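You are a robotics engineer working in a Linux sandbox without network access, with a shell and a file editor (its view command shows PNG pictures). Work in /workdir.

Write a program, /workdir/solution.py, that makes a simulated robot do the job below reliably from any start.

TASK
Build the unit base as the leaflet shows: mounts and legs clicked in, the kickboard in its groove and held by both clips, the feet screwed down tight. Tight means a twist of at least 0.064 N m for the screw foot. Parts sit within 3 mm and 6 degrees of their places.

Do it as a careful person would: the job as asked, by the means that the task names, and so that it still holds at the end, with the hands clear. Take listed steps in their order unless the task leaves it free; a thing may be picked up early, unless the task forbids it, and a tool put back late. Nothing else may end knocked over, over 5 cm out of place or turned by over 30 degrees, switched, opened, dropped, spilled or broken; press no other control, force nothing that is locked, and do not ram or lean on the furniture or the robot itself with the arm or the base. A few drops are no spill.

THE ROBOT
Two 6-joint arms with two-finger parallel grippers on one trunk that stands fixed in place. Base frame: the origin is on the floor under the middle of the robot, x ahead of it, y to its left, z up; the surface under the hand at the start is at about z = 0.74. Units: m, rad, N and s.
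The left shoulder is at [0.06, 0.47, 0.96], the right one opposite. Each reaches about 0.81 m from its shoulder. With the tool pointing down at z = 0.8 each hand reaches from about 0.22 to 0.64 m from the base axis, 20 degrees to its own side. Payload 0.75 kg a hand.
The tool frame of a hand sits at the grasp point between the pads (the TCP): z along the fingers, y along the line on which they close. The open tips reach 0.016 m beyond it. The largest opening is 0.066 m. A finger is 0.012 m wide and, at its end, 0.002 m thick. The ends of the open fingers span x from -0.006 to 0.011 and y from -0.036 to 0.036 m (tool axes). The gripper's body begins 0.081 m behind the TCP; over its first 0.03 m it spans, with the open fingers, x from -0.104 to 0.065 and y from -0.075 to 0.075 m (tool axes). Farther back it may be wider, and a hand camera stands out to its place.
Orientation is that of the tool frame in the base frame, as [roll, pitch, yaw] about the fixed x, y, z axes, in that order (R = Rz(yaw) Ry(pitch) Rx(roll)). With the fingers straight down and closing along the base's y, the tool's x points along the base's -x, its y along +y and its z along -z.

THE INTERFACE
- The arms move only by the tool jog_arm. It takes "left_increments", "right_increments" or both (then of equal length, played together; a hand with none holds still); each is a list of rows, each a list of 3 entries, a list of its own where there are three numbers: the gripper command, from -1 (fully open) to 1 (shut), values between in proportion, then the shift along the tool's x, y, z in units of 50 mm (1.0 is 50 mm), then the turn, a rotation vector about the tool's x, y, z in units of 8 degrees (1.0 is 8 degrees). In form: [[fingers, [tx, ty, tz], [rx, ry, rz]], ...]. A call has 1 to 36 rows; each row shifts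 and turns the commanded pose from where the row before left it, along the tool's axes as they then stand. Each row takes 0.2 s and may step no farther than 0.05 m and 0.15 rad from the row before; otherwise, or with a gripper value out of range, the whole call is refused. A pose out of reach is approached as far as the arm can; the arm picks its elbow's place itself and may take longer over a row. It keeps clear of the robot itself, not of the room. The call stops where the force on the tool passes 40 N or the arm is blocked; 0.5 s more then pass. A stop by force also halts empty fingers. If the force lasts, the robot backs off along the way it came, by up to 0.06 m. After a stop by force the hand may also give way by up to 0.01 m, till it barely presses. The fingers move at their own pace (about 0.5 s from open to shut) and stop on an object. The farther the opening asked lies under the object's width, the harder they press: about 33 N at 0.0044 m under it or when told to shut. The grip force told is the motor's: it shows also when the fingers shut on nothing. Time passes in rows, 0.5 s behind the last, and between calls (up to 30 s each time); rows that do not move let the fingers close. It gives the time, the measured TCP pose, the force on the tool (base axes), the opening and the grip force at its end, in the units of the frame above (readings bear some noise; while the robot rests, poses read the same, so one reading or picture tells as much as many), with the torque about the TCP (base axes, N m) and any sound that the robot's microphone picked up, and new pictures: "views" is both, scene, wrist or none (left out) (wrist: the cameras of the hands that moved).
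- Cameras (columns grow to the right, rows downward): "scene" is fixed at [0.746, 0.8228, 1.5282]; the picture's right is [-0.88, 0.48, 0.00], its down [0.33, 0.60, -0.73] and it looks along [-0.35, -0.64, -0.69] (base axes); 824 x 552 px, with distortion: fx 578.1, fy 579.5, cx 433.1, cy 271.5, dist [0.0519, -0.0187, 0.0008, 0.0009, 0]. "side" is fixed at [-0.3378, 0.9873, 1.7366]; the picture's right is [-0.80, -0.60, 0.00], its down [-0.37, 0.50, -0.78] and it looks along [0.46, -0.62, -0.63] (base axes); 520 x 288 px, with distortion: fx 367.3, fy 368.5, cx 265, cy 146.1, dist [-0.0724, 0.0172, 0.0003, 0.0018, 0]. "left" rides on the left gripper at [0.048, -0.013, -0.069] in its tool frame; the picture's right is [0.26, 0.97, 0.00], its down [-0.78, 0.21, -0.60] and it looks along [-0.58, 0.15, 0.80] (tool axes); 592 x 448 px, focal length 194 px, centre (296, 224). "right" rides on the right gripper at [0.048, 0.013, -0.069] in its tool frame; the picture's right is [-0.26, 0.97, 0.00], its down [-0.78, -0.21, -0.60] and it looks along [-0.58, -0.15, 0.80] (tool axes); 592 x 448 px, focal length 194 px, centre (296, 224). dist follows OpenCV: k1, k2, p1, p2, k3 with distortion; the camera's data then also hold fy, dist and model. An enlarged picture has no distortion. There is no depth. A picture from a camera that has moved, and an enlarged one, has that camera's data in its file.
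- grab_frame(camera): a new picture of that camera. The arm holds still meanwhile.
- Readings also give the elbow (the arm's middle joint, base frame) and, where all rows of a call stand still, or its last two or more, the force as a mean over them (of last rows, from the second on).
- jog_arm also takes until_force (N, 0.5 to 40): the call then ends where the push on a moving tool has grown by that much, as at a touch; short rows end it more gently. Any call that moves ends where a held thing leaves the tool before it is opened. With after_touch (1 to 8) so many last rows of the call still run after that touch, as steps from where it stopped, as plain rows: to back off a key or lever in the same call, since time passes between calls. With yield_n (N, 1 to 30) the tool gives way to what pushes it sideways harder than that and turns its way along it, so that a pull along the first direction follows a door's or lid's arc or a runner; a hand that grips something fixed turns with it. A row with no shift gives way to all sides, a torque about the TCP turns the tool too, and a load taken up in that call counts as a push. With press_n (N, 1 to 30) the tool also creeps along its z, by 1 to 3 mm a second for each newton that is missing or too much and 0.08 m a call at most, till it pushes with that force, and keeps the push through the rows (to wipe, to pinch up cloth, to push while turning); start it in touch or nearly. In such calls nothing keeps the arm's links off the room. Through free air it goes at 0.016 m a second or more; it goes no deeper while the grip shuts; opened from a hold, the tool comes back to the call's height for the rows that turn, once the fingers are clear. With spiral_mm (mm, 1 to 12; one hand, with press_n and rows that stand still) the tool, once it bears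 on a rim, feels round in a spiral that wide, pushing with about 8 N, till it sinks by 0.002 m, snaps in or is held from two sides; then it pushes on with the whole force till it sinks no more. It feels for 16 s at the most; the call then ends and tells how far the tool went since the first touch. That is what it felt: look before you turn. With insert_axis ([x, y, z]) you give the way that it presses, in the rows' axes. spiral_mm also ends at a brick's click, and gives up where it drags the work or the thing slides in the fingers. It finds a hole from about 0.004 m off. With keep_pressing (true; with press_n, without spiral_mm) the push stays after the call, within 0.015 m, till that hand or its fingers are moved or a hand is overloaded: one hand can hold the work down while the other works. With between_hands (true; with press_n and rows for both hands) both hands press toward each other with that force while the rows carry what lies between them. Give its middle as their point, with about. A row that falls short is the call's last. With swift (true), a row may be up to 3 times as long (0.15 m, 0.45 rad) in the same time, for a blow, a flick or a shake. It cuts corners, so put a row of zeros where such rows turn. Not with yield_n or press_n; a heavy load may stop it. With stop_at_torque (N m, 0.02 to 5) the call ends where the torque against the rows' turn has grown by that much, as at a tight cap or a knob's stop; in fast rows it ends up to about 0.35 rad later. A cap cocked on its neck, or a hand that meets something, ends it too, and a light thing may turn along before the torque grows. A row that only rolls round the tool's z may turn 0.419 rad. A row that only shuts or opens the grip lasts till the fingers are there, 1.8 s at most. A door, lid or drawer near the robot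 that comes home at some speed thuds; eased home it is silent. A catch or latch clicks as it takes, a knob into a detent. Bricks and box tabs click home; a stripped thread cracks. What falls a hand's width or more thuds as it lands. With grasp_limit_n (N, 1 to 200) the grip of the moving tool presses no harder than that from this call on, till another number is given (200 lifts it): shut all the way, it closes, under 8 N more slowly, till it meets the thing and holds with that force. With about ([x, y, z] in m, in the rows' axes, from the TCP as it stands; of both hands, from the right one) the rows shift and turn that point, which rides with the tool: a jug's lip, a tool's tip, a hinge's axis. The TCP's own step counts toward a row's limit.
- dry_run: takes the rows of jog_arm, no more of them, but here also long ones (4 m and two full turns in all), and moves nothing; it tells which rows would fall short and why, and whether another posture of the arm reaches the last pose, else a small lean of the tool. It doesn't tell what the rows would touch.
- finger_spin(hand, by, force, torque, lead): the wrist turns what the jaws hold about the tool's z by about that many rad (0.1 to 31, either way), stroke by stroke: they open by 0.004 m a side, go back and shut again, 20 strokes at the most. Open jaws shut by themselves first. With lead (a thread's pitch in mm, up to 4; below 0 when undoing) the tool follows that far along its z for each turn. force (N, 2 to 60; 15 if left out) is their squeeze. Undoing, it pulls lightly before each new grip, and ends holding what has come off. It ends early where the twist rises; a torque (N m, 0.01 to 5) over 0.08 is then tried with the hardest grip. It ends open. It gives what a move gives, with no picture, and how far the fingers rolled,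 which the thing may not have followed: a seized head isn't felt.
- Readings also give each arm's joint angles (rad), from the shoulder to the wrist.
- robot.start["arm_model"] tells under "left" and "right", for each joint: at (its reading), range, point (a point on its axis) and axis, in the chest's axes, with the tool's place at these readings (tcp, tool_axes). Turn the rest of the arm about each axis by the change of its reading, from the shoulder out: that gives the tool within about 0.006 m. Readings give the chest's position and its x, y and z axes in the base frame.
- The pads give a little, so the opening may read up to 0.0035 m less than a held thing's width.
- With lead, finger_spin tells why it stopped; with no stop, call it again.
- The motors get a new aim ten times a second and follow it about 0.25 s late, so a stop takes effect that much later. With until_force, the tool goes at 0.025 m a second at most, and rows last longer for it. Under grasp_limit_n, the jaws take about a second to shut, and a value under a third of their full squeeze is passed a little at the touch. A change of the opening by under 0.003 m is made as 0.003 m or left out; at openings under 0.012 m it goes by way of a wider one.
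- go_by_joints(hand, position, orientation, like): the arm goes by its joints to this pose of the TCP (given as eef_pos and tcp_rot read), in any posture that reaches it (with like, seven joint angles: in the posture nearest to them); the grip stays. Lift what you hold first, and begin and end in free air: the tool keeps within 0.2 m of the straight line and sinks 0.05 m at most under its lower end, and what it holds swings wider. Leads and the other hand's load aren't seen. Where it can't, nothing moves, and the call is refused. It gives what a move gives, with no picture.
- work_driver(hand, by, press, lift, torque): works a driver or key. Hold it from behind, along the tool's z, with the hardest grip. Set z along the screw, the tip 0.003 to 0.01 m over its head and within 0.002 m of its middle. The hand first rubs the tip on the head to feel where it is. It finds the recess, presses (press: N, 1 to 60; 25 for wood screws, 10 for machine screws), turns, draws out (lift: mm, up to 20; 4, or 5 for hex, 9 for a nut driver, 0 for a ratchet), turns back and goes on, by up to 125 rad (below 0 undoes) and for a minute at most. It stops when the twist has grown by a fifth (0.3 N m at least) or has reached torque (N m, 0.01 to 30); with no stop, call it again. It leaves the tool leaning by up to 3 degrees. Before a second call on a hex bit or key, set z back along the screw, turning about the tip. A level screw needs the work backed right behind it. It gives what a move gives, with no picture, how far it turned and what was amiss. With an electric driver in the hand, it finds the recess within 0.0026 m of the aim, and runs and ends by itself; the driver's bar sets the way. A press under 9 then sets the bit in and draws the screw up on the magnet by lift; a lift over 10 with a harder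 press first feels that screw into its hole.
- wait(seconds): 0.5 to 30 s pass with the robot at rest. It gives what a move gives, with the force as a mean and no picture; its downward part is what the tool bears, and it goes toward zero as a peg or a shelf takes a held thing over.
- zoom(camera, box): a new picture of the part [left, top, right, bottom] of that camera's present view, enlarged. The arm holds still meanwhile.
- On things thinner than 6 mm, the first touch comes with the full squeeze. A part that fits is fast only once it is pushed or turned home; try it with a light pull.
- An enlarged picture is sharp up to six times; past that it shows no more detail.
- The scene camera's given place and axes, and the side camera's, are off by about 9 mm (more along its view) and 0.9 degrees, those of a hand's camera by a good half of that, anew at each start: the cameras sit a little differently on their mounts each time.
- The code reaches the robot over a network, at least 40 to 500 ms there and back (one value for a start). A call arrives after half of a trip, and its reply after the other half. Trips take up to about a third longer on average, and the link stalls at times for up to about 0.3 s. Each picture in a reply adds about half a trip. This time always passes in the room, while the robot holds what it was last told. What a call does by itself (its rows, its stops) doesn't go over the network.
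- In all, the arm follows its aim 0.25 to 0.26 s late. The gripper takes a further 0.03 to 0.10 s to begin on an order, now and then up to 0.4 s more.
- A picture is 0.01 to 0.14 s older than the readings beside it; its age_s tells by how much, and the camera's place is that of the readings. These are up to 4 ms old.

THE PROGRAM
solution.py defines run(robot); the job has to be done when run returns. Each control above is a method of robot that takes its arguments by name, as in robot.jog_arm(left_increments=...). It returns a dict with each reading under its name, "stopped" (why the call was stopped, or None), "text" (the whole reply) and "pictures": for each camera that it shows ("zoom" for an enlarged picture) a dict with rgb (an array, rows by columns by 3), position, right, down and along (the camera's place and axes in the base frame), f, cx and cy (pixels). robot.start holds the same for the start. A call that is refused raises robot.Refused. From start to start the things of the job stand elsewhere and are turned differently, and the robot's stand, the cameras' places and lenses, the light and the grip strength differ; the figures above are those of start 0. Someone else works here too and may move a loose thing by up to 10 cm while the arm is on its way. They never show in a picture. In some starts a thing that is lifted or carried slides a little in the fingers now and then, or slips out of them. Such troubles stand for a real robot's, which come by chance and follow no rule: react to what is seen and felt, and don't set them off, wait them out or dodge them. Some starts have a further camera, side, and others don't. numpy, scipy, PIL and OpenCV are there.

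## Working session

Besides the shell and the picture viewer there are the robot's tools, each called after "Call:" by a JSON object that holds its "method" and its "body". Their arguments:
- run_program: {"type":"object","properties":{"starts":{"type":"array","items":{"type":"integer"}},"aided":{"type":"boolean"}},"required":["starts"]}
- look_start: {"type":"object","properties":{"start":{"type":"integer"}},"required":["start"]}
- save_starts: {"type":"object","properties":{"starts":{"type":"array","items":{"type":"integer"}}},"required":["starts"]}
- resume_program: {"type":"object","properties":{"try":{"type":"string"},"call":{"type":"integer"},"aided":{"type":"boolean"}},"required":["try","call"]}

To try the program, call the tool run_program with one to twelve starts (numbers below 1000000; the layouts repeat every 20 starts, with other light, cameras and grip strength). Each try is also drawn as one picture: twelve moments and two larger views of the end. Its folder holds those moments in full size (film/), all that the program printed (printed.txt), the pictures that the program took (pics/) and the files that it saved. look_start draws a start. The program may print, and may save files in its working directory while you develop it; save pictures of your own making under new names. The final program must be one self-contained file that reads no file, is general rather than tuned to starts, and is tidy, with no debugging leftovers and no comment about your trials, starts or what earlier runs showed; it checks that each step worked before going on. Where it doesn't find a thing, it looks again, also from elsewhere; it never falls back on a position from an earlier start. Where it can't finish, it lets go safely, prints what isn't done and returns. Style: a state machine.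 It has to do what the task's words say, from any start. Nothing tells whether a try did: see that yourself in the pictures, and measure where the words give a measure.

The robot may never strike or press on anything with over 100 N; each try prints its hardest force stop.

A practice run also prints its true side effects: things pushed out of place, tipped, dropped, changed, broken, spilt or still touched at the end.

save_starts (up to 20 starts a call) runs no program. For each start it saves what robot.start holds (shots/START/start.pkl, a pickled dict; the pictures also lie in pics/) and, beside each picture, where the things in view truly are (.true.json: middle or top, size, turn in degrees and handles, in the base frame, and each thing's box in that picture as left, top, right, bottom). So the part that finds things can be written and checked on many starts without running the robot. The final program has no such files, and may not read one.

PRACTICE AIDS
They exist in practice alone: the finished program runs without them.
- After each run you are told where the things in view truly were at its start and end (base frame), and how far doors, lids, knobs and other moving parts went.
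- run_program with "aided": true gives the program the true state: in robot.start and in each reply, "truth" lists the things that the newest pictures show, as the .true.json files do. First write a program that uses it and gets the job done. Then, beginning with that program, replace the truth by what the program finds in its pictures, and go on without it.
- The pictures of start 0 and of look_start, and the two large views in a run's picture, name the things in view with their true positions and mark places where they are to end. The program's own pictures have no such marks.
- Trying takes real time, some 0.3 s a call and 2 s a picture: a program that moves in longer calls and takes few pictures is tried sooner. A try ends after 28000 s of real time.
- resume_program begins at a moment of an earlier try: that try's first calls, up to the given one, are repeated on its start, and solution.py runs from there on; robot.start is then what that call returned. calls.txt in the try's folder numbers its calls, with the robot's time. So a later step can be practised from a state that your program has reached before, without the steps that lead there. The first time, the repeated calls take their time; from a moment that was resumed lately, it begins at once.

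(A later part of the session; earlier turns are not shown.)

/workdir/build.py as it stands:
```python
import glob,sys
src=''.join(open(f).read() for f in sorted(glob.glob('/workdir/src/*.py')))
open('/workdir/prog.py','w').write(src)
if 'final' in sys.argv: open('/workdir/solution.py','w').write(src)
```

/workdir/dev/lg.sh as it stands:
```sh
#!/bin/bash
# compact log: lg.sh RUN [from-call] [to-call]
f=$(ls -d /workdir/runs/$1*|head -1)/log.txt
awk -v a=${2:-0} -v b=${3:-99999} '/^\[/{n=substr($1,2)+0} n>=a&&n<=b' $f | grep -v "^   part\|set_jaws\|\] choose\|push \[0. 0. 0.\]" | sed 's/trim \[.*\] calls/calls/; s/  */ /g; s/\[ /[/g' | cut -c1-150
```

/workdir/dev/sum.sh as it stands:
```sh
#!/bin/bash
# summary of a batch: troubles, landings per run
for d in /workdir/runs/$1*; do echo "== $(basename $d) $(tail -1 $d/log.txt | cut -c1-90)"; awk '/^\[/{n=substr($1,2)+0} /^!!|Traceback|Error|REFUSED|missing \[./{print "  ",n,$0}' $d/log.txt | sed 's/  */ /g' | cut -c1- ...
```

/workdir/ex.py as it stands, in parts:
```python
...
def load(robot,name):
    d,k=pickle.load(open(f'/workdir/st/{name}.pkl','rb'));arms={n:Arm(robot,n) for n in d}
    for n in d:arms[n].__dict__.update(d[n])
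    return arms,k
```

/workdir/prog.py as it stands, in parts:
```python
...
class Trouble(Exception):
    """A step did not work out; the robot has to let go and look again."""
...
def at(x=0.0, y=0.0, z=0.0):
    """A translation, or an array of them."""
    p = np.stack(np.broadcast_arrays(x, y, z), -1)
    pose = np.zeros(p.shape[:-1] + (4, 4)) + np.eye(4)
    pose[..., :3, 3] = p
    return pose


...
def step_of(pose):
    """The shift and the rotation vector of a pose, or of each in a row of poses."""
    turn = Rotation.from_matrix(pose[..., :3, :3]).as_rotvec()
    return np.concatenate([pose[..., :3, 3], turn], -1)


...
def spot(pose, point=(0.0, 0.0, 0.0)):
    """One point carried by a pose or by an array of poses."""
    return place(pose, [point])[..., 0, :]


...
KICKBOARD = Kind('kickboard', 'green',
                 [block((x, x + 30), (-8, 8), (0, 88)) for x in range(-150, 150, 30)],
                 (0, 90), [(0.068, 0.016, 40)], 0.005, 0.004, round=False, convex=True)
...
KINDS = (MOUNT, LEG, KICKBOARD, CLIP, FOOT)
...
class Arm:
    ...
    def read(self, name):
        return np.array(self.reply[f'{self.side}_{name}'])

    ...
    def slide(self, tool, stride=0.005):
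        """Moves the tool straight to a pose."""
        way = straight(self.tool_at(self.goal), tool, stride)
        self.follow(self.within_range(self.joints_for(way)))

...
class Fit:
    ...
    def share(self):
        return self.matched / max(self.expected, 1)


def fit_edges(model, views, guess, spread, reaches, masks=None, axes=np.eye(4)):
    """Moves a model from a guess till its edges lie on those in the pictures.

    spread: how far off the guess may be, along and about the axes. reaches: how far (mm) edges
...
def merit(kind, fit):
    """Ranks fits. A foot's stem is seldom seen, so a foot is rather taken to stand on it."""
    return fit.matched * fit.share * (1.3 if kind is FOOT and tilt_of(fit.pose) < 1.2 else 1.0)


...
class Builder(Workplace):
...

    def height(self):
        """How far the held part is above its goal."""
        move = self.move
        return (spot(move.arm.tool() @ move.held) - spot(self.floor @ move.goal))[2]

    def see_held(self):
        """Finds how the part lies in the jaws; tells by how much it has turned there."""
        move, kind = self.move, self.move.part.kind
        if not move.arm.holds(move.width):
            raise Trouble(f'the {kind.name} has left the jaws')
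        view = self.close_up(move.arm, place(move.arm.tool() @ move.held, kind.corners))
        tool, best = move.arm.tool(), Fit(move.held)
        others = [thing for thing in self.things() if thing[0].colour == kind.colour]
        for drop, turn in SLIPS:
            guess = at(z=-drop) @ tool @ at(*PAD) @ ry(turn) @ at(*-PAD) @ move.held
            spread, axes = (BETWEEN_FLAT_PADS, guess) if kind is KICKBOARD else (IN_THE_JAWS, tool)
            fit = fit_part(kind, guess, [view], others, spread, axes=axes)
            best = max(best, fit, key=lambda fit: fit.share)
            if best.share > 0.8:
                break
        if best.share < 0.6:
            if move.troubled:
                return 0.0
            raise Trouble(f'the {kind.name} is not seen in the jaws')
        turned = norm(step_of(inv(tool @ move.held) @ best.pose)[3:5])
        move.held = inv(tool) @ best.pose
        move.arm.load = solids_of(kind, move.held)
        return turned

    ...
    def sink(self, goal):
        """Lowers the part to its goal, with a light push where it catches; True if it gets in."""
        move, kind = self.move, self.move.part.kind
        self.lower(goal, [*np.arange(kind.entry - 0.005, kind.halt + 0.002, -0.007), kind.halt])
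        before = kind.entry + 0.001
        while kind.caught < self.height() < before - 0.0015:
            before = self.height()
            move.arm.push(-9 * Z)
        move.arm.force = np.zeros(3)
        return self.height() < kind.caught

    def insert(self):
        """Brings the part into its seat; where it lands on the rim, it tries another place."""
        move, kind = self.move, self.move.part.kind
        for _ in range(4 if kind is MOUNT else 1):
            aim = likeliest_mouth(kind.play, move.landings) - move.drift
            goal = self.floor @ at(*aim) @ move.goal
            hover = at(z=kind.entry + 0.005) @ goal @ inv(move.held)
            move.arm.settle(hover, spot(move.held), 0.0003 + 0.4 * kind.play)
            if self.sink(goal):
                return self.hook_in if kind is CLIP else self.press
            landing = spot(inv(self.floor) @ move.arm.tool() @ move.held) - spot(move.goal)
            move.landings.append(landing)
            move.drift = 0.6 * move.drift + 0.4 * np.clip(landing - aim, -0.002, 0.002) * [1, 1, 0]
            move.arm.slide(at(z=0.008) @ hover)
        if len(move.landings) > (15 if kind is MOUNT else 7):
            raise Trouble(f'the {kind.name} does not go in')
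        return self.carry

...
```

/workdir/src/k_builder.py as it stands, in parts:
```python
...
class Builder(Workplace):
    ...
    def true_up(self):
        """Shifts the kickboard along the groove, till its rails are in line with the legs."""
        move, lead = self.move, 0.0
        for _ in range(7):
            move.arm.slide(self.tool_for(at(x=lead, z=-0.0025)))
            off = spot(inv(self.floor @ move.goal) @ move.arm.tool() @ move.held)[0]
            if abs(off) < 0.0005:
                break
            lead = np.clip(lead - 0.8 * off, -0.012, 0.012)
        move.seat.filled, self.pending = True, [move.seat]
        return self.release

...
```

```bash
cd /workdir && cat dev/ed.py && python3 - <<'EOF'
import re
def sub(path,a,b):
    s=open(path).read();assert s.count(a)==1,(path,a,s.count(a));open(path,'w').write(s.replace(a,b))
sub('src/e_view.py','''        return self.matched / max(self.expected, 1)
''','''        return self.matched / max(self.expected, 1)

    @property
    def worth(self):
        return self.matched * self.share
''')
sub('src/f_find.py','return fit.matched * fit.share * (1.3','return fit.worth * (1.3')
K='src/k_builder.py'
sub(K,'''        """Finds how the part lies in the jaws; tells by how much it has turned there."""
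''','''        """Finds how the part lies in the jaws; tells by how much it has turned there.

        A shoulder may pass for an end, so a good fit still gives way to a clearly better one.
        """
''')
sub(K,'''            best = max(best, fit, key=lambda fit: fit.share)
            if best.share > 0.8:
                break
        if best.share < 0.6:
''','''            if fit.worth > 1.1 * best.worth:
                best = fit
            if best.share > 0.8 and kind is KICKBOARD:
                break
        if best.share < 0.6:
''')
sub(K,'''    def height(self):
        """How far the held part is above its goal."""
        move = self.move
        return (spot(move.arm.tool() @ move.held) - spot(self.floor @ move.goal))[2]
''','''    def offset(self):
        """How far the held part is from its goal, in the floor board's axes."""
        move = self.move
        return spot(inv(self.floor) @ move.arm.tool() @ move.held) - spot(move.goal)

    def height(self):
        """How far the held part is above its goal."""
        return self.offset()[2]
''')
sub(K,'''        return self.height() < kind.caught

    def insert''','''        return self.height() < kind.caught and norm(self.offset()[:2]) < 0.0075

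    def insert''')
sub(K,'''            landing = spot(inv(self.floor) @ move.arm.tool() @ move.held) - spot(move.goal)
''','''            landing = self.offset()
''')
sub(K,'''            move.arm.slide(at(z=0.008) @ hover)
''','''            move.arm.slide(at(z=0.008) @ hover)
            if landing[2] > kind.entry + 0.0035:
                raise Trouble(f'the {kind.name} is held up before it gets to its seat')
''')
EOF
python3 build.py; awk 'length>100' prog.py | wc -l
export OMP_NUM_THREADS=1; cat > dev/hl4.py <<'EOF'
import sys; sys.path.insert(0,'/workdir')
from tst import *
for name in ('leg','mount','foot','clip','kickboard'):
    K=[k for k in KINDS if k.name==name][0];print('==',name)
    for p,(g,tool,fs) in pickle.load(open(f'dev/hl_{name}.pkl','rb')).items():
        fs=[Fit(*f) for f in fs];cur=Fit(g);alt=Fit(g)
        for f in fs[:11]:
            cur=max(cur,f,key=lambda f:f.share)
            if cur.share>.8: break
        for f in fs[:11]:
            if f.worth>1.1*alt.worth: alt=f
            if alt.share>.8 and K is KICKBOARD: break
        d=step_of(inv(cur.pose)@alt.pose)
        if alt is not cur: print(p[18:-13-len(name)+3],cur.matched,'%.2f'%cur.share,'| alt',alt.matched,'%.2f'%alt.share,(d[:3]*1e3).round(1),np.degrees(norm(d[3:5])).round(1))
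EOF
python3 dev/hl4.py
```

```text
def sub(f,a,b,n=1):
    f=F.get(f,f);s=open(f).read();assert s.count(a)>=1,(f,a);open(f,'w').write(s.replace(a,b) if n==0 else s.replace(a,b,n))
def between(f,a,b,new):
    f=F.get(f,f);s=open(f).read();i=s.index(a);j=s.index(b,i) if b else len(s);open(f,'w').write(s[:i]+new+s[j:])
import glob
F={p.split('/')[-1][0]:p for p in glob.glob('/workdir/src/*.py')};F['w']='/workdir/dev/wrap.py'
0
== leg
start136/f0673_69 102 0.86 | alt 113 0.95 [0. 0. 0.] 0.1
start126/f0577_59 145 0.88 | alt 151 0.93 [-0.  -0.1 -0.3] 0.2
start126/f0699_77 101 0.93 | alt 106 0.97 [-0.   0.   0.1] 0.3
start131/f0706_65 150 0.88 | alt 171 0.99 [ 0.   0.  -0.1] 0.0
start157/f0510_45 142 0.87 | alt 155 0.92 [ 0.1  0.3 -1.6] 0.5
start130/f0712_75 154 0.93 | alt 165 0.99 [ 0.  0. -0.] 0.0
start132/f0579_59 124 0.82 | alt 152 0.93 [ 0.   0.2 -3. ] 1.5
start139/f0666_69 141 0.95 | alt 148 1.00 [ 0.  0. -0.] 0.0
start140/f0766_81 154 0.91 | alt 162 0.96 [ 0.   0.  -0.1] 0.0
start144/f0603_64 94 0.94 | alt 99 0.99 [0.  0.  0.1] 0.1
start149/f0790_84 126 0.86 | alt 136 0.93 [ 0.   0.  -0.1] 0.0
start156/f0471_45 122 0.81 | alt 144 0.96 [ 0.1  0.4 -0.2] 0.2
start164/f0621_67 89 0.87 | alt 102 0.99 [0.1 0.  0.1] 0.1
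start214/f0657_70 68 0.93 | alt 75 1.00 [ 2.6  2.8 -2.5] 4.3
start223/f0424_34 123 0.95 | alt 130 1.00 [0. 0. 0.] 0.0
start223/f0641_69 111 0.80 | alt 126 0.91 [-0.  -0.2 -0. ] 0.4
start223/f0765_87 112 0.85 | alt 118 0.90 [0.2 0.1 0. ] 0.5
start412/f0530_49 107 0.90 | alt 115 0.98 [3.  3.  0.2] 3.2
start418/f0580_54 98 0.95 | alt 114 1.00 [-2.2 13.3 -6. ] 14.4
start418/f0585_55 92 0.98 | alt 105 0.98 [-3.  13.3 -6.2] 14.6
start418/f0599_58 91 0.98 | alt 106 1.00 [-3.2 14.  -6.2] 15.4
start418/f0614_61 90 0.99 | alt 106 1.00 [-3.5 15.  -6. ] 16.4
start418/f0629_64 93 0.97 | alt 101 0.99 [-3.8 16.  -5.8] 17.4
start418/f0726_83 87 0.91 | alt 106 0.94 [ 0.  -1.1  0.6] 1.0
start433/f0678_68 67 0.92 | alt 72 1.00 [ 0.3 -0.2 -0. ] 0.3
== mount
start124/f0344_22 150 0.91 | alt 164 1.00 [-0.1 -0.1  0.1] 0.4
start125/f0186_04 142 0.93 | alt 153 1.00 [0.3 0.1 0.2] 1.5
start122/f0188_04 141 0.93 | alt 149 0.98 [-0.1  0.   0. ] 0.4
start126/f0186_04 141 0.92 | alt 154 0.99 [ 0. -0.  0.] 0.2
start157/f0231_10 143 0.92 | alt 156 0.99 [0.1 0.  0.1] 0.8
start138/f0478_35 139 0.87 | alt 157 0.97 [-0.  0.  0.] 0.3
start144/f0279_16 126 0.89 | alt 132 0.94 [-0.1  0.   0. ] 0.1
start144/f0329_22 155 0.95 | alt 165 1.00 [-0. -0.  0.] 0.1
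start147/f0368_26 134 0.92 | alt 146 1.00 [-0.  -0.2  0. ] 0.5
start202/f0376_26 159 0.95 | alt 167 1.00 [-0.6  0.2  0.2] 4.3
start228/f0279_17 147 0.92 | alt 158 0.99 [-0.2 -0.1  0.1] 0.4
== foot
start123/f1418_60 151 0.84 | alt 160 0.88 [ 0.1  0.1 -0.1] 0.1
start124/f1179_36 138 0.88 | alt 146 0.92 [-2.   0.4  1.1] 4.3
start136/f1429_61 171 0.92 | alt 180 0.97 [ 0.  0. -0.] 0.1
start122/f1209_33 141 0.85 | alt 149 0.90 [-0.1 -0.   0.1] 0.2
start129/f1186_38 139 0.89 | alt 148 0.94 [-0.1  0.1  0.1] 0.4
start131/f1201_30 169 0.88 | alt 180 0.94 [ 0.  0. -0.] 0.0
start134/f1554_88 149 0.85 | alt 162 0.93 [-0. -0.  0.] 0.0
start144/f1473_76 141 0.93 | alt 149 0.97 [-0.9 -0.1  0.5] 1.5
start148/f1143_47 146 0.93 | alt 154 0.97 [-0.5  0.1  0.3] 1.0
start175/f1310_47 145 0.91 | alt 152 0.96 [-0.2 -0.3  0.2] 0.6
start219/f1359_58 137 0.77 | alt 136 0.76 [ 0. -0. -0.] 0.0
start228/f1499_75 139 0.89 | alt 147 0.94 [-0.1  0.1  0.1] 0.2
start230/f1268_55 162 0.87 | alt 171 0.92 [ 0.4  0.7 -0.5] 1.5
== clip
start136/f0923_05 174 0.86 | alt 200 1.00 [-0.1 -1.2  1.4] 3.5
start139/f0965_04 144 0.90 | alt 161 0.99 [ 0.  0. -0.] 0.1
== kickboard
```

```bash
cd /workdir && python3 - <<'EOF'
def sub(path,a,b):
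    s=open(path).read();assert s.count(a)==1,(path,a,s.count(a));open(path,'w').write(s.replace(a,b))
sub('src/k_builder.py','''            off = spot(inv(self.floor @ move.goal) @ move.arm.tool() @ move.held)[0]
''','''            off = self.offset()[0]
''')
EOF
python3 build.py; python3 -c "import prog"; echo '{"until": "b.troubles>9 or px.n>3200", "inject": {}}' > dev/cfg.json; df -h /workdir | tail -1
```

```text
/dev/vda        252G   17G   65G  21% /
```

```bash
cd /workdir; cat solution.py; cat dev/cfg.json; ls runs | tail -3; grep -n "def offset\|held up before\|1.1 \* best.worth" prog.py
```

```text
import sys; sys.path.insert(0,'/workdir')
from dev.wrap import run
{"until": "b.troubles>9 or px.n>3200", "inject": {}}
045_start414
045_start418
045_start433
2004:    def offset(self):
2028:            if fit.worth > 1.1 * best.worth:
2106:                raise Trouble(f'the {kind.name} is held up before it gets to its seat')
```

Call:
{"method": "run_program", "body": {"starts": [438,403,405,408,410,417]}}

```text
start 438: the program ran to its end; ended at 2910 s after 1658 calls; force stops 0; side effects: none; picture: runs/046_start438/film.png
truly, at the start (base frame, m): unit floor middle [0.492, -0.046, 0.749], turned -86.0 degrees; kickboard middle [0.465, 0.171, 0.789], turned 173.0 degrees; kickboard clip middle [0.285, 0.434, 0.748], turned -108.0 degrees; kickboard clip middle [0.364, 0.282, 0.748], turned -129.0 degrees; leg mount middle [0.459, 0.357, 0.764], turned -96.0 degrees; unit leg middle [0.314, -0.309, 0.758], turned 120.0 degrees; screw foot middle [0.339, -0.483, 0.758], turned 14.0 degrees; leg mount middle [0.45, 0.271, 0.764], turned -96.0 degrees; unit leg middle [0.286, -0.138, 0.782], turned -67.0 degrees; screw foot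 middle [0.65, -0.374, 0.758], turned -162.0 degrees; leg mount middle [0.519, 0.472, 0.757], turned 47.0 degrees; unit leg middle [0.442, -0.275, 0.782], turned -75.0 degrees; screw foot middle [0.515, -0.351, 0.762], turned -90.0 degrees; leg mount middle [0.718, 0.303, 0.757], turned -121.0 degrees; unit leg middle [0.615, -0.26, 0.758], turned -169.0 degrees; screw foot middle [0.456, -0.53, 0.758], turned -162.0 degrees
truly, at the end (base frame, m): unit floor middle [0.358, -0.034, 0.749], turned -84.0 degrees; kickboard middle [0.25, -0.044, 0.797], turned -84.0 degrees; kickboard clip middle [0.293, -0.141, 0.822], turned -85.0 degrees; kickboard clip middle [0.273, 0.059, 0.822], turned -85.0 degrees; leg mount middle [0.3, -0.14, 0.765], turned -161.0 degrees; unit leg middle [0.28, 0.059, 0.805], turned -174.0 degrees; screw foot middle [0.437, 0.075, 0.845], turned 180.0 degrees; leg mount middle [0.437, 0.075, 0.765], turned -86.0 degrees; unit leg middle [0.3, -0.14, 0.805], turned -80.0 degrees; screw foot middle [0.28, 0.059, 0.845], turned -165.0 degrees; leg mount middle [0.28, 0.059, 0.765], turned -1.0 degrees; unit leg middle [0.457, -0.124, 0.805], turned -68.0 degrees; screw foot middle [0.457, -0.124, 0.845], turned -72.0 degrees; leg mount middle [0.457, -0.124, 0.765], turned -159.0 degrees; unit leg middle [0.437, 0.075, 0.805], turned -178.0 degrees; screw foot middle [0.3, -0.14, 0.845], turned -96.0 degrees
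done 15/15 troubles 1 calls 1658 t 2910 real 3170 cpu 162

start 403: the program ran to its end; ended at 2799 s after 1547 calls; force stops 0; side effects: none; picture: runs/046_start403/film.png
truly, at the start (base frame, m): unit floor middle [0.379, 0.066, 0.749], turned -87.0 degrees; kickboard middle [0.412, 0.281, 0.789], turned 179.0 degrees; kickboard clip middle [0.237, 0.476, 0.748], turned 113.0 degrees; kickboard clip middle [0.265, 0.35, 0.748], turned -164.0 degrees; leg mount middle [0.396, 0.468, 0.764], turned -87.0 degrees; unit leg middle [0.267, -0.157, 0.758], turned 106.0 degrees; screw foot middle [0.578, -0.446, 0.758], turned 36.0 degrees; leg mount middle [0.401, 0.382, 0.764], turned -87.0 degrees; unit leg middle [0.35, -0.149, 0.758], turned 58.0 degrees; screw foot middle [0.626, -0.309, 0.758], turned -169.0 degrees; leg mount middle [0.631, 0.399, 0.757], turned 158.0 degrees; unit leg middle [0.42, -0.16, 0.758], turned -33.0 degrees; screw foot middle [0.278, -0.27, 0.758], turned -171.0 degrees; leg mount middle [0.487, 0.387, 0.764], turned -87.0 degrees; unit leg middle [0.582, -0.123, 0.758], turned -45.0 degrees; screw foot middle [0.671, -0.166, 0.758], turned 105.0 degrees
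truly, at the end (base frame, m): unit floor middle [0.347, 0.007, 0.749], turned -87.0 degrees; kickboard middle [0.239, 0.003, 0.797], turned -87.0 degrees; kickboard clip middle [0.278, -0.097, 0.822], turned -88.0 degrees; kickboard clip middle [0.267, 0.103, 0.822], turned -88.0 degrees; leg mount middle [0.432, 0.112, 0.765], turned -117.0 degrees; unit leg middle [0.432, 0.112, 0.805], turned -142.0 degrees; screw foot middle [0.443, -0.087, 0.845], turned 65.0 degrees; leg mount middle [0.285, -0.096, 0.765], turned -142.0 degrees; unit leg middle [0.274, 0.103, 0.805], turned -109.0 degrees; screw foot middle [0.274, 0.103, 0.845], turned -129.0 degrees; leg mount middle [0.443, -0.087, 0.765], turned 160.0 degrees; unit leg middle [0.285, -0.096, 0.805], turned -11.0 degrees; screw foot middle [0.285, -0.096, 0.845], turned -161.0 degrees; leg mount middle [0.274, 0.103, 0.765], turned -133.0 degrees; unit leg middle [0.443, -0.087, 0.805], turned -13.0 degrees; screw foot middle [0.432, 0.112, 0.845], turned 116.0 degrees
done 15/15 troubles 0 calls 1547 t 2799 real 3046 cpu 147

start 405: the program ran to its end; ended at 2863 s after 1626 calls; force stops 0; side effects: none; picture: runs/046_start405/film.png
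truly, at the start (base frame, m): unit floor middle [0.458, 0.101, 0.749], turned -90.0 degrees; kickboard middle [0.496, 0.313, 0.789], turned -177.0 degrees; kickboard clip middle [0.394, 0.608, 0.748], turned 109.0 degrees; kickboard clip middle [0.336, 0.401, 0.748], turned 127.0 degrees; leg mount middle [0.457, 0.503, 0.764], turned -90.0 degrees; unit leg middle [0.277, -0.193, 0.758], turned 108.0 degrees; screw foot middle [0.296, -0.322, 0.758], turned 174.0 degrees; leg mount middle [0.457, 0.417, 0.764], turned -90.0 degrees; unit leg middle [0.354, -0.159, 0.758], turned -103.0 degrees; screw foot middle [0.568, -0.385, 0.758], turned 96.0 degrees; leg mount middle [0.65, 0.535, 0.757], turned 131.0 degrees; unit leg middle [0.466, -0.139, 0.758], turned -3.0 degrees; screw foot middle [0.6, -0.194, 0.758], turned -73.0 degrees; leg mount middle [0.543, 0.417, 0.764], turned -90.0 degrees; unit leg middle [0.607, -0.099, 0.758], turned 60.0 degrees; screw foot middle [0.451, -0.424, 0.758], turned 130.0 degrees
truly, at the end (base frame, m): unit floor middle [0.357, 0.015, 0.749], turned -90.0 degrees; kickboard middle [0.249, 0.016, 0.797], turned -89.0 degrees; kickboard clip middle [0.281, 0.115, 0.822], turned -91.0 degrees; kickboard clip middle [0.282, -0.085, 0.822], turned -91.0 degrees; leg mount middle [0.448, -0.084, 0.765], turned -56.0 degrees; unit leg middle [0.446, 0.116, 0.805], turned -153.0 degrees; screw foot middle [0.446, 0.116, 0.845], turned 107.0 degrees; leg mount middle [0.288, 0.115, 0.765], turned -131.0 degrees; unit leg middle [0.448, -0.084, 0.805], turned -2.0 degrees; screw foot middle [0.448, -0.084, 0.845], turned 138.0 degrees; leg mount middle [0.29, -0.085, 0.765], turned 64.0 degrees; unit leg middle [0.288, 0.115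, 0.805], turned -164.0 degrees; screw foot middle [0.288, 0.115, 0.845], turned -23.0 degrees; leg mount middle [0.446, 0.116, 0.765], turned -109.0 degrees; unit leg middle [0.29, -0.085, 0.805], turned 34.0 degrees; screw foot middle [0.29, -0.085, 0.845], turned -173.0 degrees
done 15/15 troubles 0 calls 1626 t 2863 real 3059 cpu 156

start 408: the program ran to its end; ended at 3759 s after 1737 calls; force stops 0; side effects: none; picture: runs/046_start408/film.png
truly, at the start (base frame, m): unit floor middle [0.361, 0.108, 0.749], turned -92.0 degrees; kickboard middle [0.383, 0.328, 0.789], turned -179.0 degrees; kickboard clip middle [0.242, 0.519, 0.748], turned 71.0 degrees; kickboard clip middle [0.237, 0.389, 0.748], turned 112.0 degrees; leg mount middle [0.407, 0.503, 0.764], turned -90.0 degrees; unit leg middle [0.289, -0.085, 0.758], turned 176.0 degrees; screw foot middle [0.449, -0.402, 0.758], turned 124.0 degrees; leg mount middle [0.407, 0.417, 0.764], turned -90.0 degrees; unit leg middle [0.284, -0.162, 0.758], turned -6.0 degrees; screw foot middle [0.264, -0.241, 0.758], turned -105.0 degrees; leg mount middle [0.658, 0.573, 0.757], turned 167.0 degrees; unit leg middle [0.388, -0.122, 0.758], turned -68.0 degrees; screw foot middle [0.607, -0.213, 0.758], turned -179.0 degrees; leg mount middle [0.604, 0.444, 0.757], turned -129.0 degrees; unit leg middle [0.598, -0.125, 0.758], turned 179.0 degrees; screw foot middle [0.273, -0.336, 0.758], turned -134.0 degrees
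truly, at the end (base frame, m): unit floor middle [0.347, 0.015, 0.749], turned -89.0 degrees; kickboard middle [0.239, 0.014, 0.797], turned -89.0 degrees; kickboard clip middle [0.27, 0.114, 0.822], turned -90.0 degrees; kickboard clip middle [0.273, -0.087, 0.822], turned -90.0 degrees; leg mount middle [0.281, -0.086, 0.765], turned -162.0 degrees; unit leg middle [0.281, -0.086, 0.805], turned 40.0 degrees; screw foot middle [0.281, -0.086, 0.845], turned 168.0 degrees; leg mount middle [0.435, 0.117, 0.765], turned -108.0 degrees; unit leg middle [0.277, 0.114, 0.805], turned -60.0 degrees; screw foot middle [0.435, 0.117, 0.845], turned -116.0 degrees; leg mount middle [0.439, -0.083, 0.765], turned 116.0 degrees; unit leg middle [0.435, 0.117, 0.805], turned -108.0 degrees; screw foot middle [0.277, 0.114, 0.845], turned -135.0 degrees; leg mount middle [0.277, 0.114, 0.765], turned 59.0 degrees; unit leg middle [0.439, -0.083, 0.805], turned 177.0 degrees; screw foot middle [0.439, -0.083, 0.845], turned -131.0 degrees
done 15/15 troubles 1 calls 1737 t 3758 real 3881 cpu 177

start 410: the program ran to its end; ended at 3248 s after 1676 calls; force stops 0; side effects: none; picture: runs/046_start410/film.png
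truly, at the start (base frame, m): unit floor middle [0.5, 0.101, 0.749], turned 81.0 degrees; kickboard middle [0.517, 0.323, 0.789], turned 178.0 degrees; kickboard clip middle [0.395, 0.563, 0.748], turned 21.0 degrees; kickboard clip middle [0.345, 0.417, 0.748], turned 13.0 degrees; leg mount middle [0.499, 0.498, 0.764], turned -79.0 degrees; unit leg middle [0.349, -0.129, 0.758], turned -28.0 degrees; screw foot middle [0.345, -0.332, 0.758], turned -150.0 degrees; leg mount middle [0.516, 0.414, 0.764], turned -79.0 degrees; unit leg middle [0.468, -0.114, 0.782], turned -92.0 degrees; screw foot middle [0.663, -0.329, 0.758], turned 133.0 degrees; leg mount middle [0.712, 0.52, 0.757], turned 123.0 degrees; unit leg middle [0.558, -0.129, 0.758], turned -8.0 degrees; screw foot middle [0.579, -0.378, 0.758], turned 15.0 degrees; leg mount middle [0.6, 0.43, 0.764], turned -79.0 degrees; unit leg middle [0.705, -0.186, 0.758], turned -164.0 degrees; screw foot middle [0.387, -0.247, 0.758], turned 142.0 degrees
truly, at the end (base frame, m): unit floor middle [0.375, 0.152, 0.749], turned 82.0 degrees; kickboard middle [0.482, 0.138, 0.797], turned 82.0 degrees; kickboard clip middle [0.463, 0.241, 0.822], turned 82.0 degrees; kickboard clip middle [0.436, 0.043, 0.822], turned 83.0 degrees; leg mount middle [0.299, 0.263, 0.765], turned -121.0 degrees; unit leg middle [0.299, 0.263, 0.805], turned -70.0 degrees; screw foot middle [0.456, 0.242, 0.845], turned -55.0 degrees; leg mount middle [0.272, 0.065, 0.765], turned -133.0 degrees; unit leg middle [0.272, 0.065, 0.805], turned -73.0 degrees; screw foot middle [0.429, 0.044, 0.845], turned 156.0 degrees; leg mount middle [0.429, 0.044, 0.765], turned 74.0 degrees; unit leg middle [0.456, 0.242, 0.805],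 turned -44.0 degrees; screw foot middle [0.272, 0.065, 0.845], turned 66.0 degrees; leg mount middle [0.456, 0.242, 0.765], turned -94.0 degrees; unit leg middle [0.429, 0.044, 0.805], turned -72.0 degrees; screw foot middle [0.299, 0.263, 0.845], turned -162.0 degrees
done 15/15 troubles 0 calls 1676 t 3247 real 3435 cpu 151

start 417: the program ran to its end; ended at 2888 s after 1584 calls; force stops 0; side effects: none; picture: runs/046_start417/film.png
truly, at the start (base frame, m): unit floor middle [0.413, 0.066, 0.749], turned -93.0 degrees; kickboard middle [0.469, 0.274, 0.789], turned 175.0 degrees; kickboard clip middle [0.382, 0.481, 0.748], turned -88.0 degrees; kickboard clip middle [0.347, 0.357, 0.748], turned -30.0 degrees; leg mount middle [0.568, 0.573, 0.757], turned 55.0 degrees; unit leg middle [0.318, -0.206, 0.758], turned 127.0 degrees; screw foot middle [0.466, -0.427, 0.758], turned 46.0 degrees; leg mount middle [0.457, 0.367, 0.764], turned -90.0 degrees; unit leg middle [0.412, -0.153, 0.758], turned 131.0 degrees; screw foot middle [0.32, -0.351, 0.758], turned 127.0 degrees; leg mount middle [0.543, 0.453, 0.764], turned -90.0 degrees; unit leg middle [0.477, -0.149, 0.758], turned 82.0 degrees; screw foot middle [0.549, -0.42, 0.758], turned 158.0 degrees; leg mount middle [0.643, 0.432, 0.757], turned -157.0 degrees; unit leg middle [0.62, -0.037, 0.758], turned 0.0 degrees; screw foot middle [0.618, -0.148, 0.758], turned 167.0 degrees
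truly, at the end (base frame, m): unit floor middle [0.346, 0.037, 0.749], turned -96.0 degrees; kickboard middle [0.238, 0.047, 0.797], turned -96.0 degrees; kickboard clip middle [0.281, 0.144, 0.822], turned -94.0 degrees; kickboard clip middle [0.261, -0.055, 0.822], turned -95.0 degrees; leg mount middle [0.288, 0.143, 0.765], turned -4.0 degrees; unit leg middle [0.445, 0.127, 0.805], turned 7.0 degrees; screw foot middle [0.425, -0.072, 0.845], turned 91.0 degrees; leg mount middle [0.268, -0.056, 0.765], turned -132.0 degrees; unit leg middle [0.425, -0.072, 0.805], turned 59.0 degrees; screw foot middle [0.268, -0.056, 0.845], turned 147.0 degrees; leg mount middle [0.445, 0.127, 0.765], turned -123.0 degrees; unit leg middle [0.268, -0.056, 0.805], turned -4.0 degrees; screw foot middle [0.445, 0.127, 0.845], turned 100.0 degrees; leg mount middle [0.425, -0.072, 0.765], turned 123.0 degrees; unit leg middle [0.288, 0.143, 0.805], turned -169.0 degrees; screw foot middle [0.288, 0.143, 0.845], turned -156.0 degrees
done 15/15 troubles 1 calls 1584 t 2888 real 3144 cpu 156
```

```bash
cd /workdir; bash dev/sum.sh 046; for r in 438 408 417; do n=$(awk '/^\[/{n=substr($1,2)+0} /^!!/{print n; exit}' runs/046_start$r/log.txt); echo "== $r"; bash dev/lg.sh 046_start$r $((n-14)) $((n+50)) | grep -v "part \|find_floor_floor" | cut -c1-140 | awk '!/carry_(leg|mount|foot|clip)/ || ++k%11==1' | head -34; done
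```

```text
== 046_start403 done 15/15 troubles 0 calls 1547 t 2799 real 3046 cpu 147
 98 missing []
== 046_start405 done 15/15 troubles 0 calls 1626 t 2863 real 3059 cpu 156
 98 missing []
== 046_start408 done 15/15 troubles 1 calls 1737 t 3758 real 3881 cpu 177
 101 missing []
 921 !! pick: the clip is not under the hand
 935 missing ['clip']
 950 missing []
== 046_start410 done 15/15 troubles 0 calls 1676 t 3247 real 3435 cpu 151
 98 missing []
== 046_start417 done 15/15 troubles 1 calls 1584 t 2888 real 3144 cpu 156
 98 missing []
 359 !! examine: the leg is not where it was
 378 missing []
== 046_start438 done 15/15 troubles 1 calls 1658 t 2910 real 3170 cpu 162
 98 missing []
 578 !! carry: right arm: stopped in row 4 (right hand): the held thing left the tool; the commanded pose is now the measured one
 588 missing []
== 438
[564 t1017 r1176 c99] pick right leg at [283. -273. 758.] tilt 89 lean 29/59 w 0.032 -> station tilt 0[-0. -55. 0.]
 fit f0570_34_pick_leg 184 0.96 d [-0.2 -0.3 0.5] [0.1 0. 0.1]
 settle [0.36 0.46 -0.59] calls 4
 reach [-0.34 -0.68 -0.27] calls 1
[578 t1042 r1197 c100] carry right leg at [283. -274. 758.] tilt 90 lean 30/59 w 0.032 -> station tilt 0[-0. -55. 0.]
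 * 579 [] stopped in row 4 (right hand): the held thing left the tool; the commanded pose is now the measured one
!! carry: right arm: stopped in row 4 (right hand): the held thing left the tool; the commanded pose is now the measured one
[579 t1044 r1199 c100] recover 
[585 t1055 r1207 c100] find_floor 
 floor [439.3 -32.9 758. ] -85.2
[588 t1064 r1214 c100] survey 
 missing []
[604 t1102 r1249 c107] examine right leg at [233. -336. 758.] tilt 89 lean 29/60 w 0.032 -> station tilt 0[-90. 10. -0.]
 fit f0613_36_examine_leg 384 0.94 d [0.3 -0.2 0.6] [-0.1 0.1 12.8]
 fit f0613_37_examine_leg 316 0.76 d [-0.3 -0.4 -0.6] [0. 0.1 -12.9]
[613 t1124 r1266 c109] pick right leg at [234. -336. 758.] tilt 89 lean 16/15 w 0.032 -> station tilt 90[349. -190. -0.]
 fit f0618_38_pick_leg 180 0.95 d [0. -0.2 -0. ] [-0.2 0.1 -0.1]
 settle [0.15 -0.38 0.62] calls 2
 reach [0.43 -0.29 0.12] calls 1
[624 t1143 r1280 c110] carry right leg at [234. -336. 758.] tilt 89 lean 16/15 w 0.032 -> station tilt 90[349. -190. -0.]
 fit f0629_39_carry_leg 133 0.93 d [0.2 -0.8 -0.1] [0. -1.2 -0.1]
 fit f0630_50_carry_floor 0 0.00 d [0. 0. 0.] [0. 0. 0.]
== 408
[912 t1995 r1979 c129] examine left clip at [227. 528. 741.] tilt 0 lean 30/30 w 0.041 -> seat[-100. -68. 57.]
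 fit f0921_57_examine_clip 406 0.99 d [-0.2 1. -0.9] [0.3 -0.4 -0.1]
[921 t2020 r2000 c130] pick left clip at [226. 528. 740.] tilt 0 lean 30/30 w 0.041 -> seat[-100. -68. 57.]
 fit f0927_58_pick_clip 0 0.00 d [0. -0. -0.] [0. -0. -0.]
!! pick: the clip is not under the hand
[927 t2036 r2014 c130] recover 
[932 t2046 r2022 c130] find_floor 
 floor [346.9 23.5 758. ] -87.9
[935 t2053 r2028 c131] survey 
 missing ['clip']
[950 t2089 r2062 c135] survey 
 missing []
== 417
[347 t677 r807 c76] press 
 push [-0. -0. -12.] p [499.42 -33.06 777.07] F [3.9 -6.2 10.5] calls 1
 * 349 ['heard: snap'] None
 push [-0. -0. -17.] p [499.67 -33.08 775.94] F [5. -5.6 16.1] calls 1
[349 t680 r811 c76] release 
[353 t685 r817 c76] check 
 fit f0359_64_check_floor 66 1.00 d [-0. -0.3 -0.2] [0. -0. -0.]
 fit f0359_65_check_mount 179 0.96 d [-0. 0.1 0.2] [-0.2 0.5 -0.8]
[359 t693 r826 c78] examine right leg at [296. -171. 759.] tilt 90 lean 30/59 w 0.032 -> station tilt 0[0. -55. -0.]
 fit f0370_66_examine_leg 24 0.05 d [2.6 29.2 6.4] [-27. -3.1 -2.1]
 fit f0370_67_examine_leg 24 0.06 d [-4.3 6.1 -12.5] [25.9 -1.9 5.6]
 fit f0370_68_examine_leg 38 0.09 d [-13.7 0.6 8.5] [2.3 -13.8 -9.5]
 fit f0370_69_examine_leg 33 0.09 d [0.3 3.6 2. ] [6.1 -24.5 15.3]
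 fit f0370_70_examine_leg 16 0.04 d [-16.5 -3. -0.8] [10.1 -14.4 0.1]
 fit f0370_71_examine_leg 16 0.04 d [3.2 7. -0.7] [0.7 -18.9 4.6]
!! examine: the leg is not where it was
[370 t718 r846 c79] recover 
[375 t731 r855 c79] find_floor 
 floor [415. 68.7 758. ] -92.2
[378 t738 r862 c80] survey 
 missing []
[394 t776 r899 c86] examine right leg at [281. -93. 759.] tilt 89 lean 39/50 w 0.032 -> station tilt 0[322. -72. -18.]
 fit f0403_73_examine_leg 350 0.90 d [0.2 -0.3 0. ] [-0. -0.1 -1.3]
 fit f0403_74_examine_leg 280 0.72 d [-0.4 -0.5 -0. ] [0.1 -0.2 -2. ]
[403 t795 r915 c88] pick right leg at [282. -93. 758.] tilt 89 lean 30/59 w 0.032 -> station tilt 0[-0. -55. 0.]
 fit f0409_75_pick_leg 184 0.98 d [-0.2 -0.4 0.2] [-0. -0. -0.]
 settle [0.03 0.03 0.48] calls 2
 reach [-1.16 -0.46 0.61] calls 1
```

```bash
cd /workdir && for f in runs/0{2,3,4}*/log.txt; do awk -v f=$f '/^\[/{if($0~/carry|pick/){k=$7; n=substr($1,2)}} /^!!.*(left the tool|left the jaws)/{print substr(f,6,12),n,k}' $f; done | tr '\n' ';'; echo; grep -l "left the" runs/04[12]*/printed.txt; cat runs/0{33,34,35,36,37,39,40,45,46}*/log.txt | grep "^!!" | sed 's/row [0-9]*/row/' | cut -c1-90 | sort | uniq -c | sort -rn
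```

```text
031_start107 498 leg;031_start115 570 leg;033_start128 514 leg;033_start128 964 kickboard;033_start136 622 leg;035_start132 611 leg;036_start140 455 leg;036_start143 724 leg;045_start413 534 leg;046_start438 578 leg;
runs/041_start307/printed.txt
     11 !! search_seats: a leg is not to be seen
      9 !! examine: the leg is not where it was
      8 !! examine: the mount is not where it was
      8 !! choose: there is no way to take a leg to its seat
      7 !! make_room: there is no way to take a leg to its seat
      5 !! choose: no clip is in sight or in reach
      5 !! carry: right arm: stopped in row (right hand): the held thing left the tool; the comman
      4 !! survey: a mount is not to be seen
      4 !! examine: the foot is not where it was
      4 !! check: the floor board is not where it was
      4 !! carry: the seat of the foot is not where it was
      3 !! examine: the leg is out of reach
      3 !! carry: left arm: stopped in row (left hand): the held thing left the tool; the commande
      2 !! survey: a foot is not to be seen
      2 !! pick: the mount is not between the jaws
      2 !! pick: the fingers do not get around the mount
      2 !! make_room: there is no way to take a foot to its seat
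      2 !! examine: the clip is not where it was
      2 !! check: the kickboard is not in its seat
      2 !! carry: the leg is not seen in the jaws
      1 !! slot_in: the kickboard does not go into the groove
      1 !! regrip: the clip is not under the hand
      1 !! pick: the leg is not under the hand
      1 !! pick: the leg is not between the jaws
      1 !! pick: the fingers do not get around the foot
      1 !! pick: the clip is not under the hand
      1 !! insert: the leg does not go in
      1 !! check: the leg is not in its seat
      1 !! check: the foot is not in its seat
```

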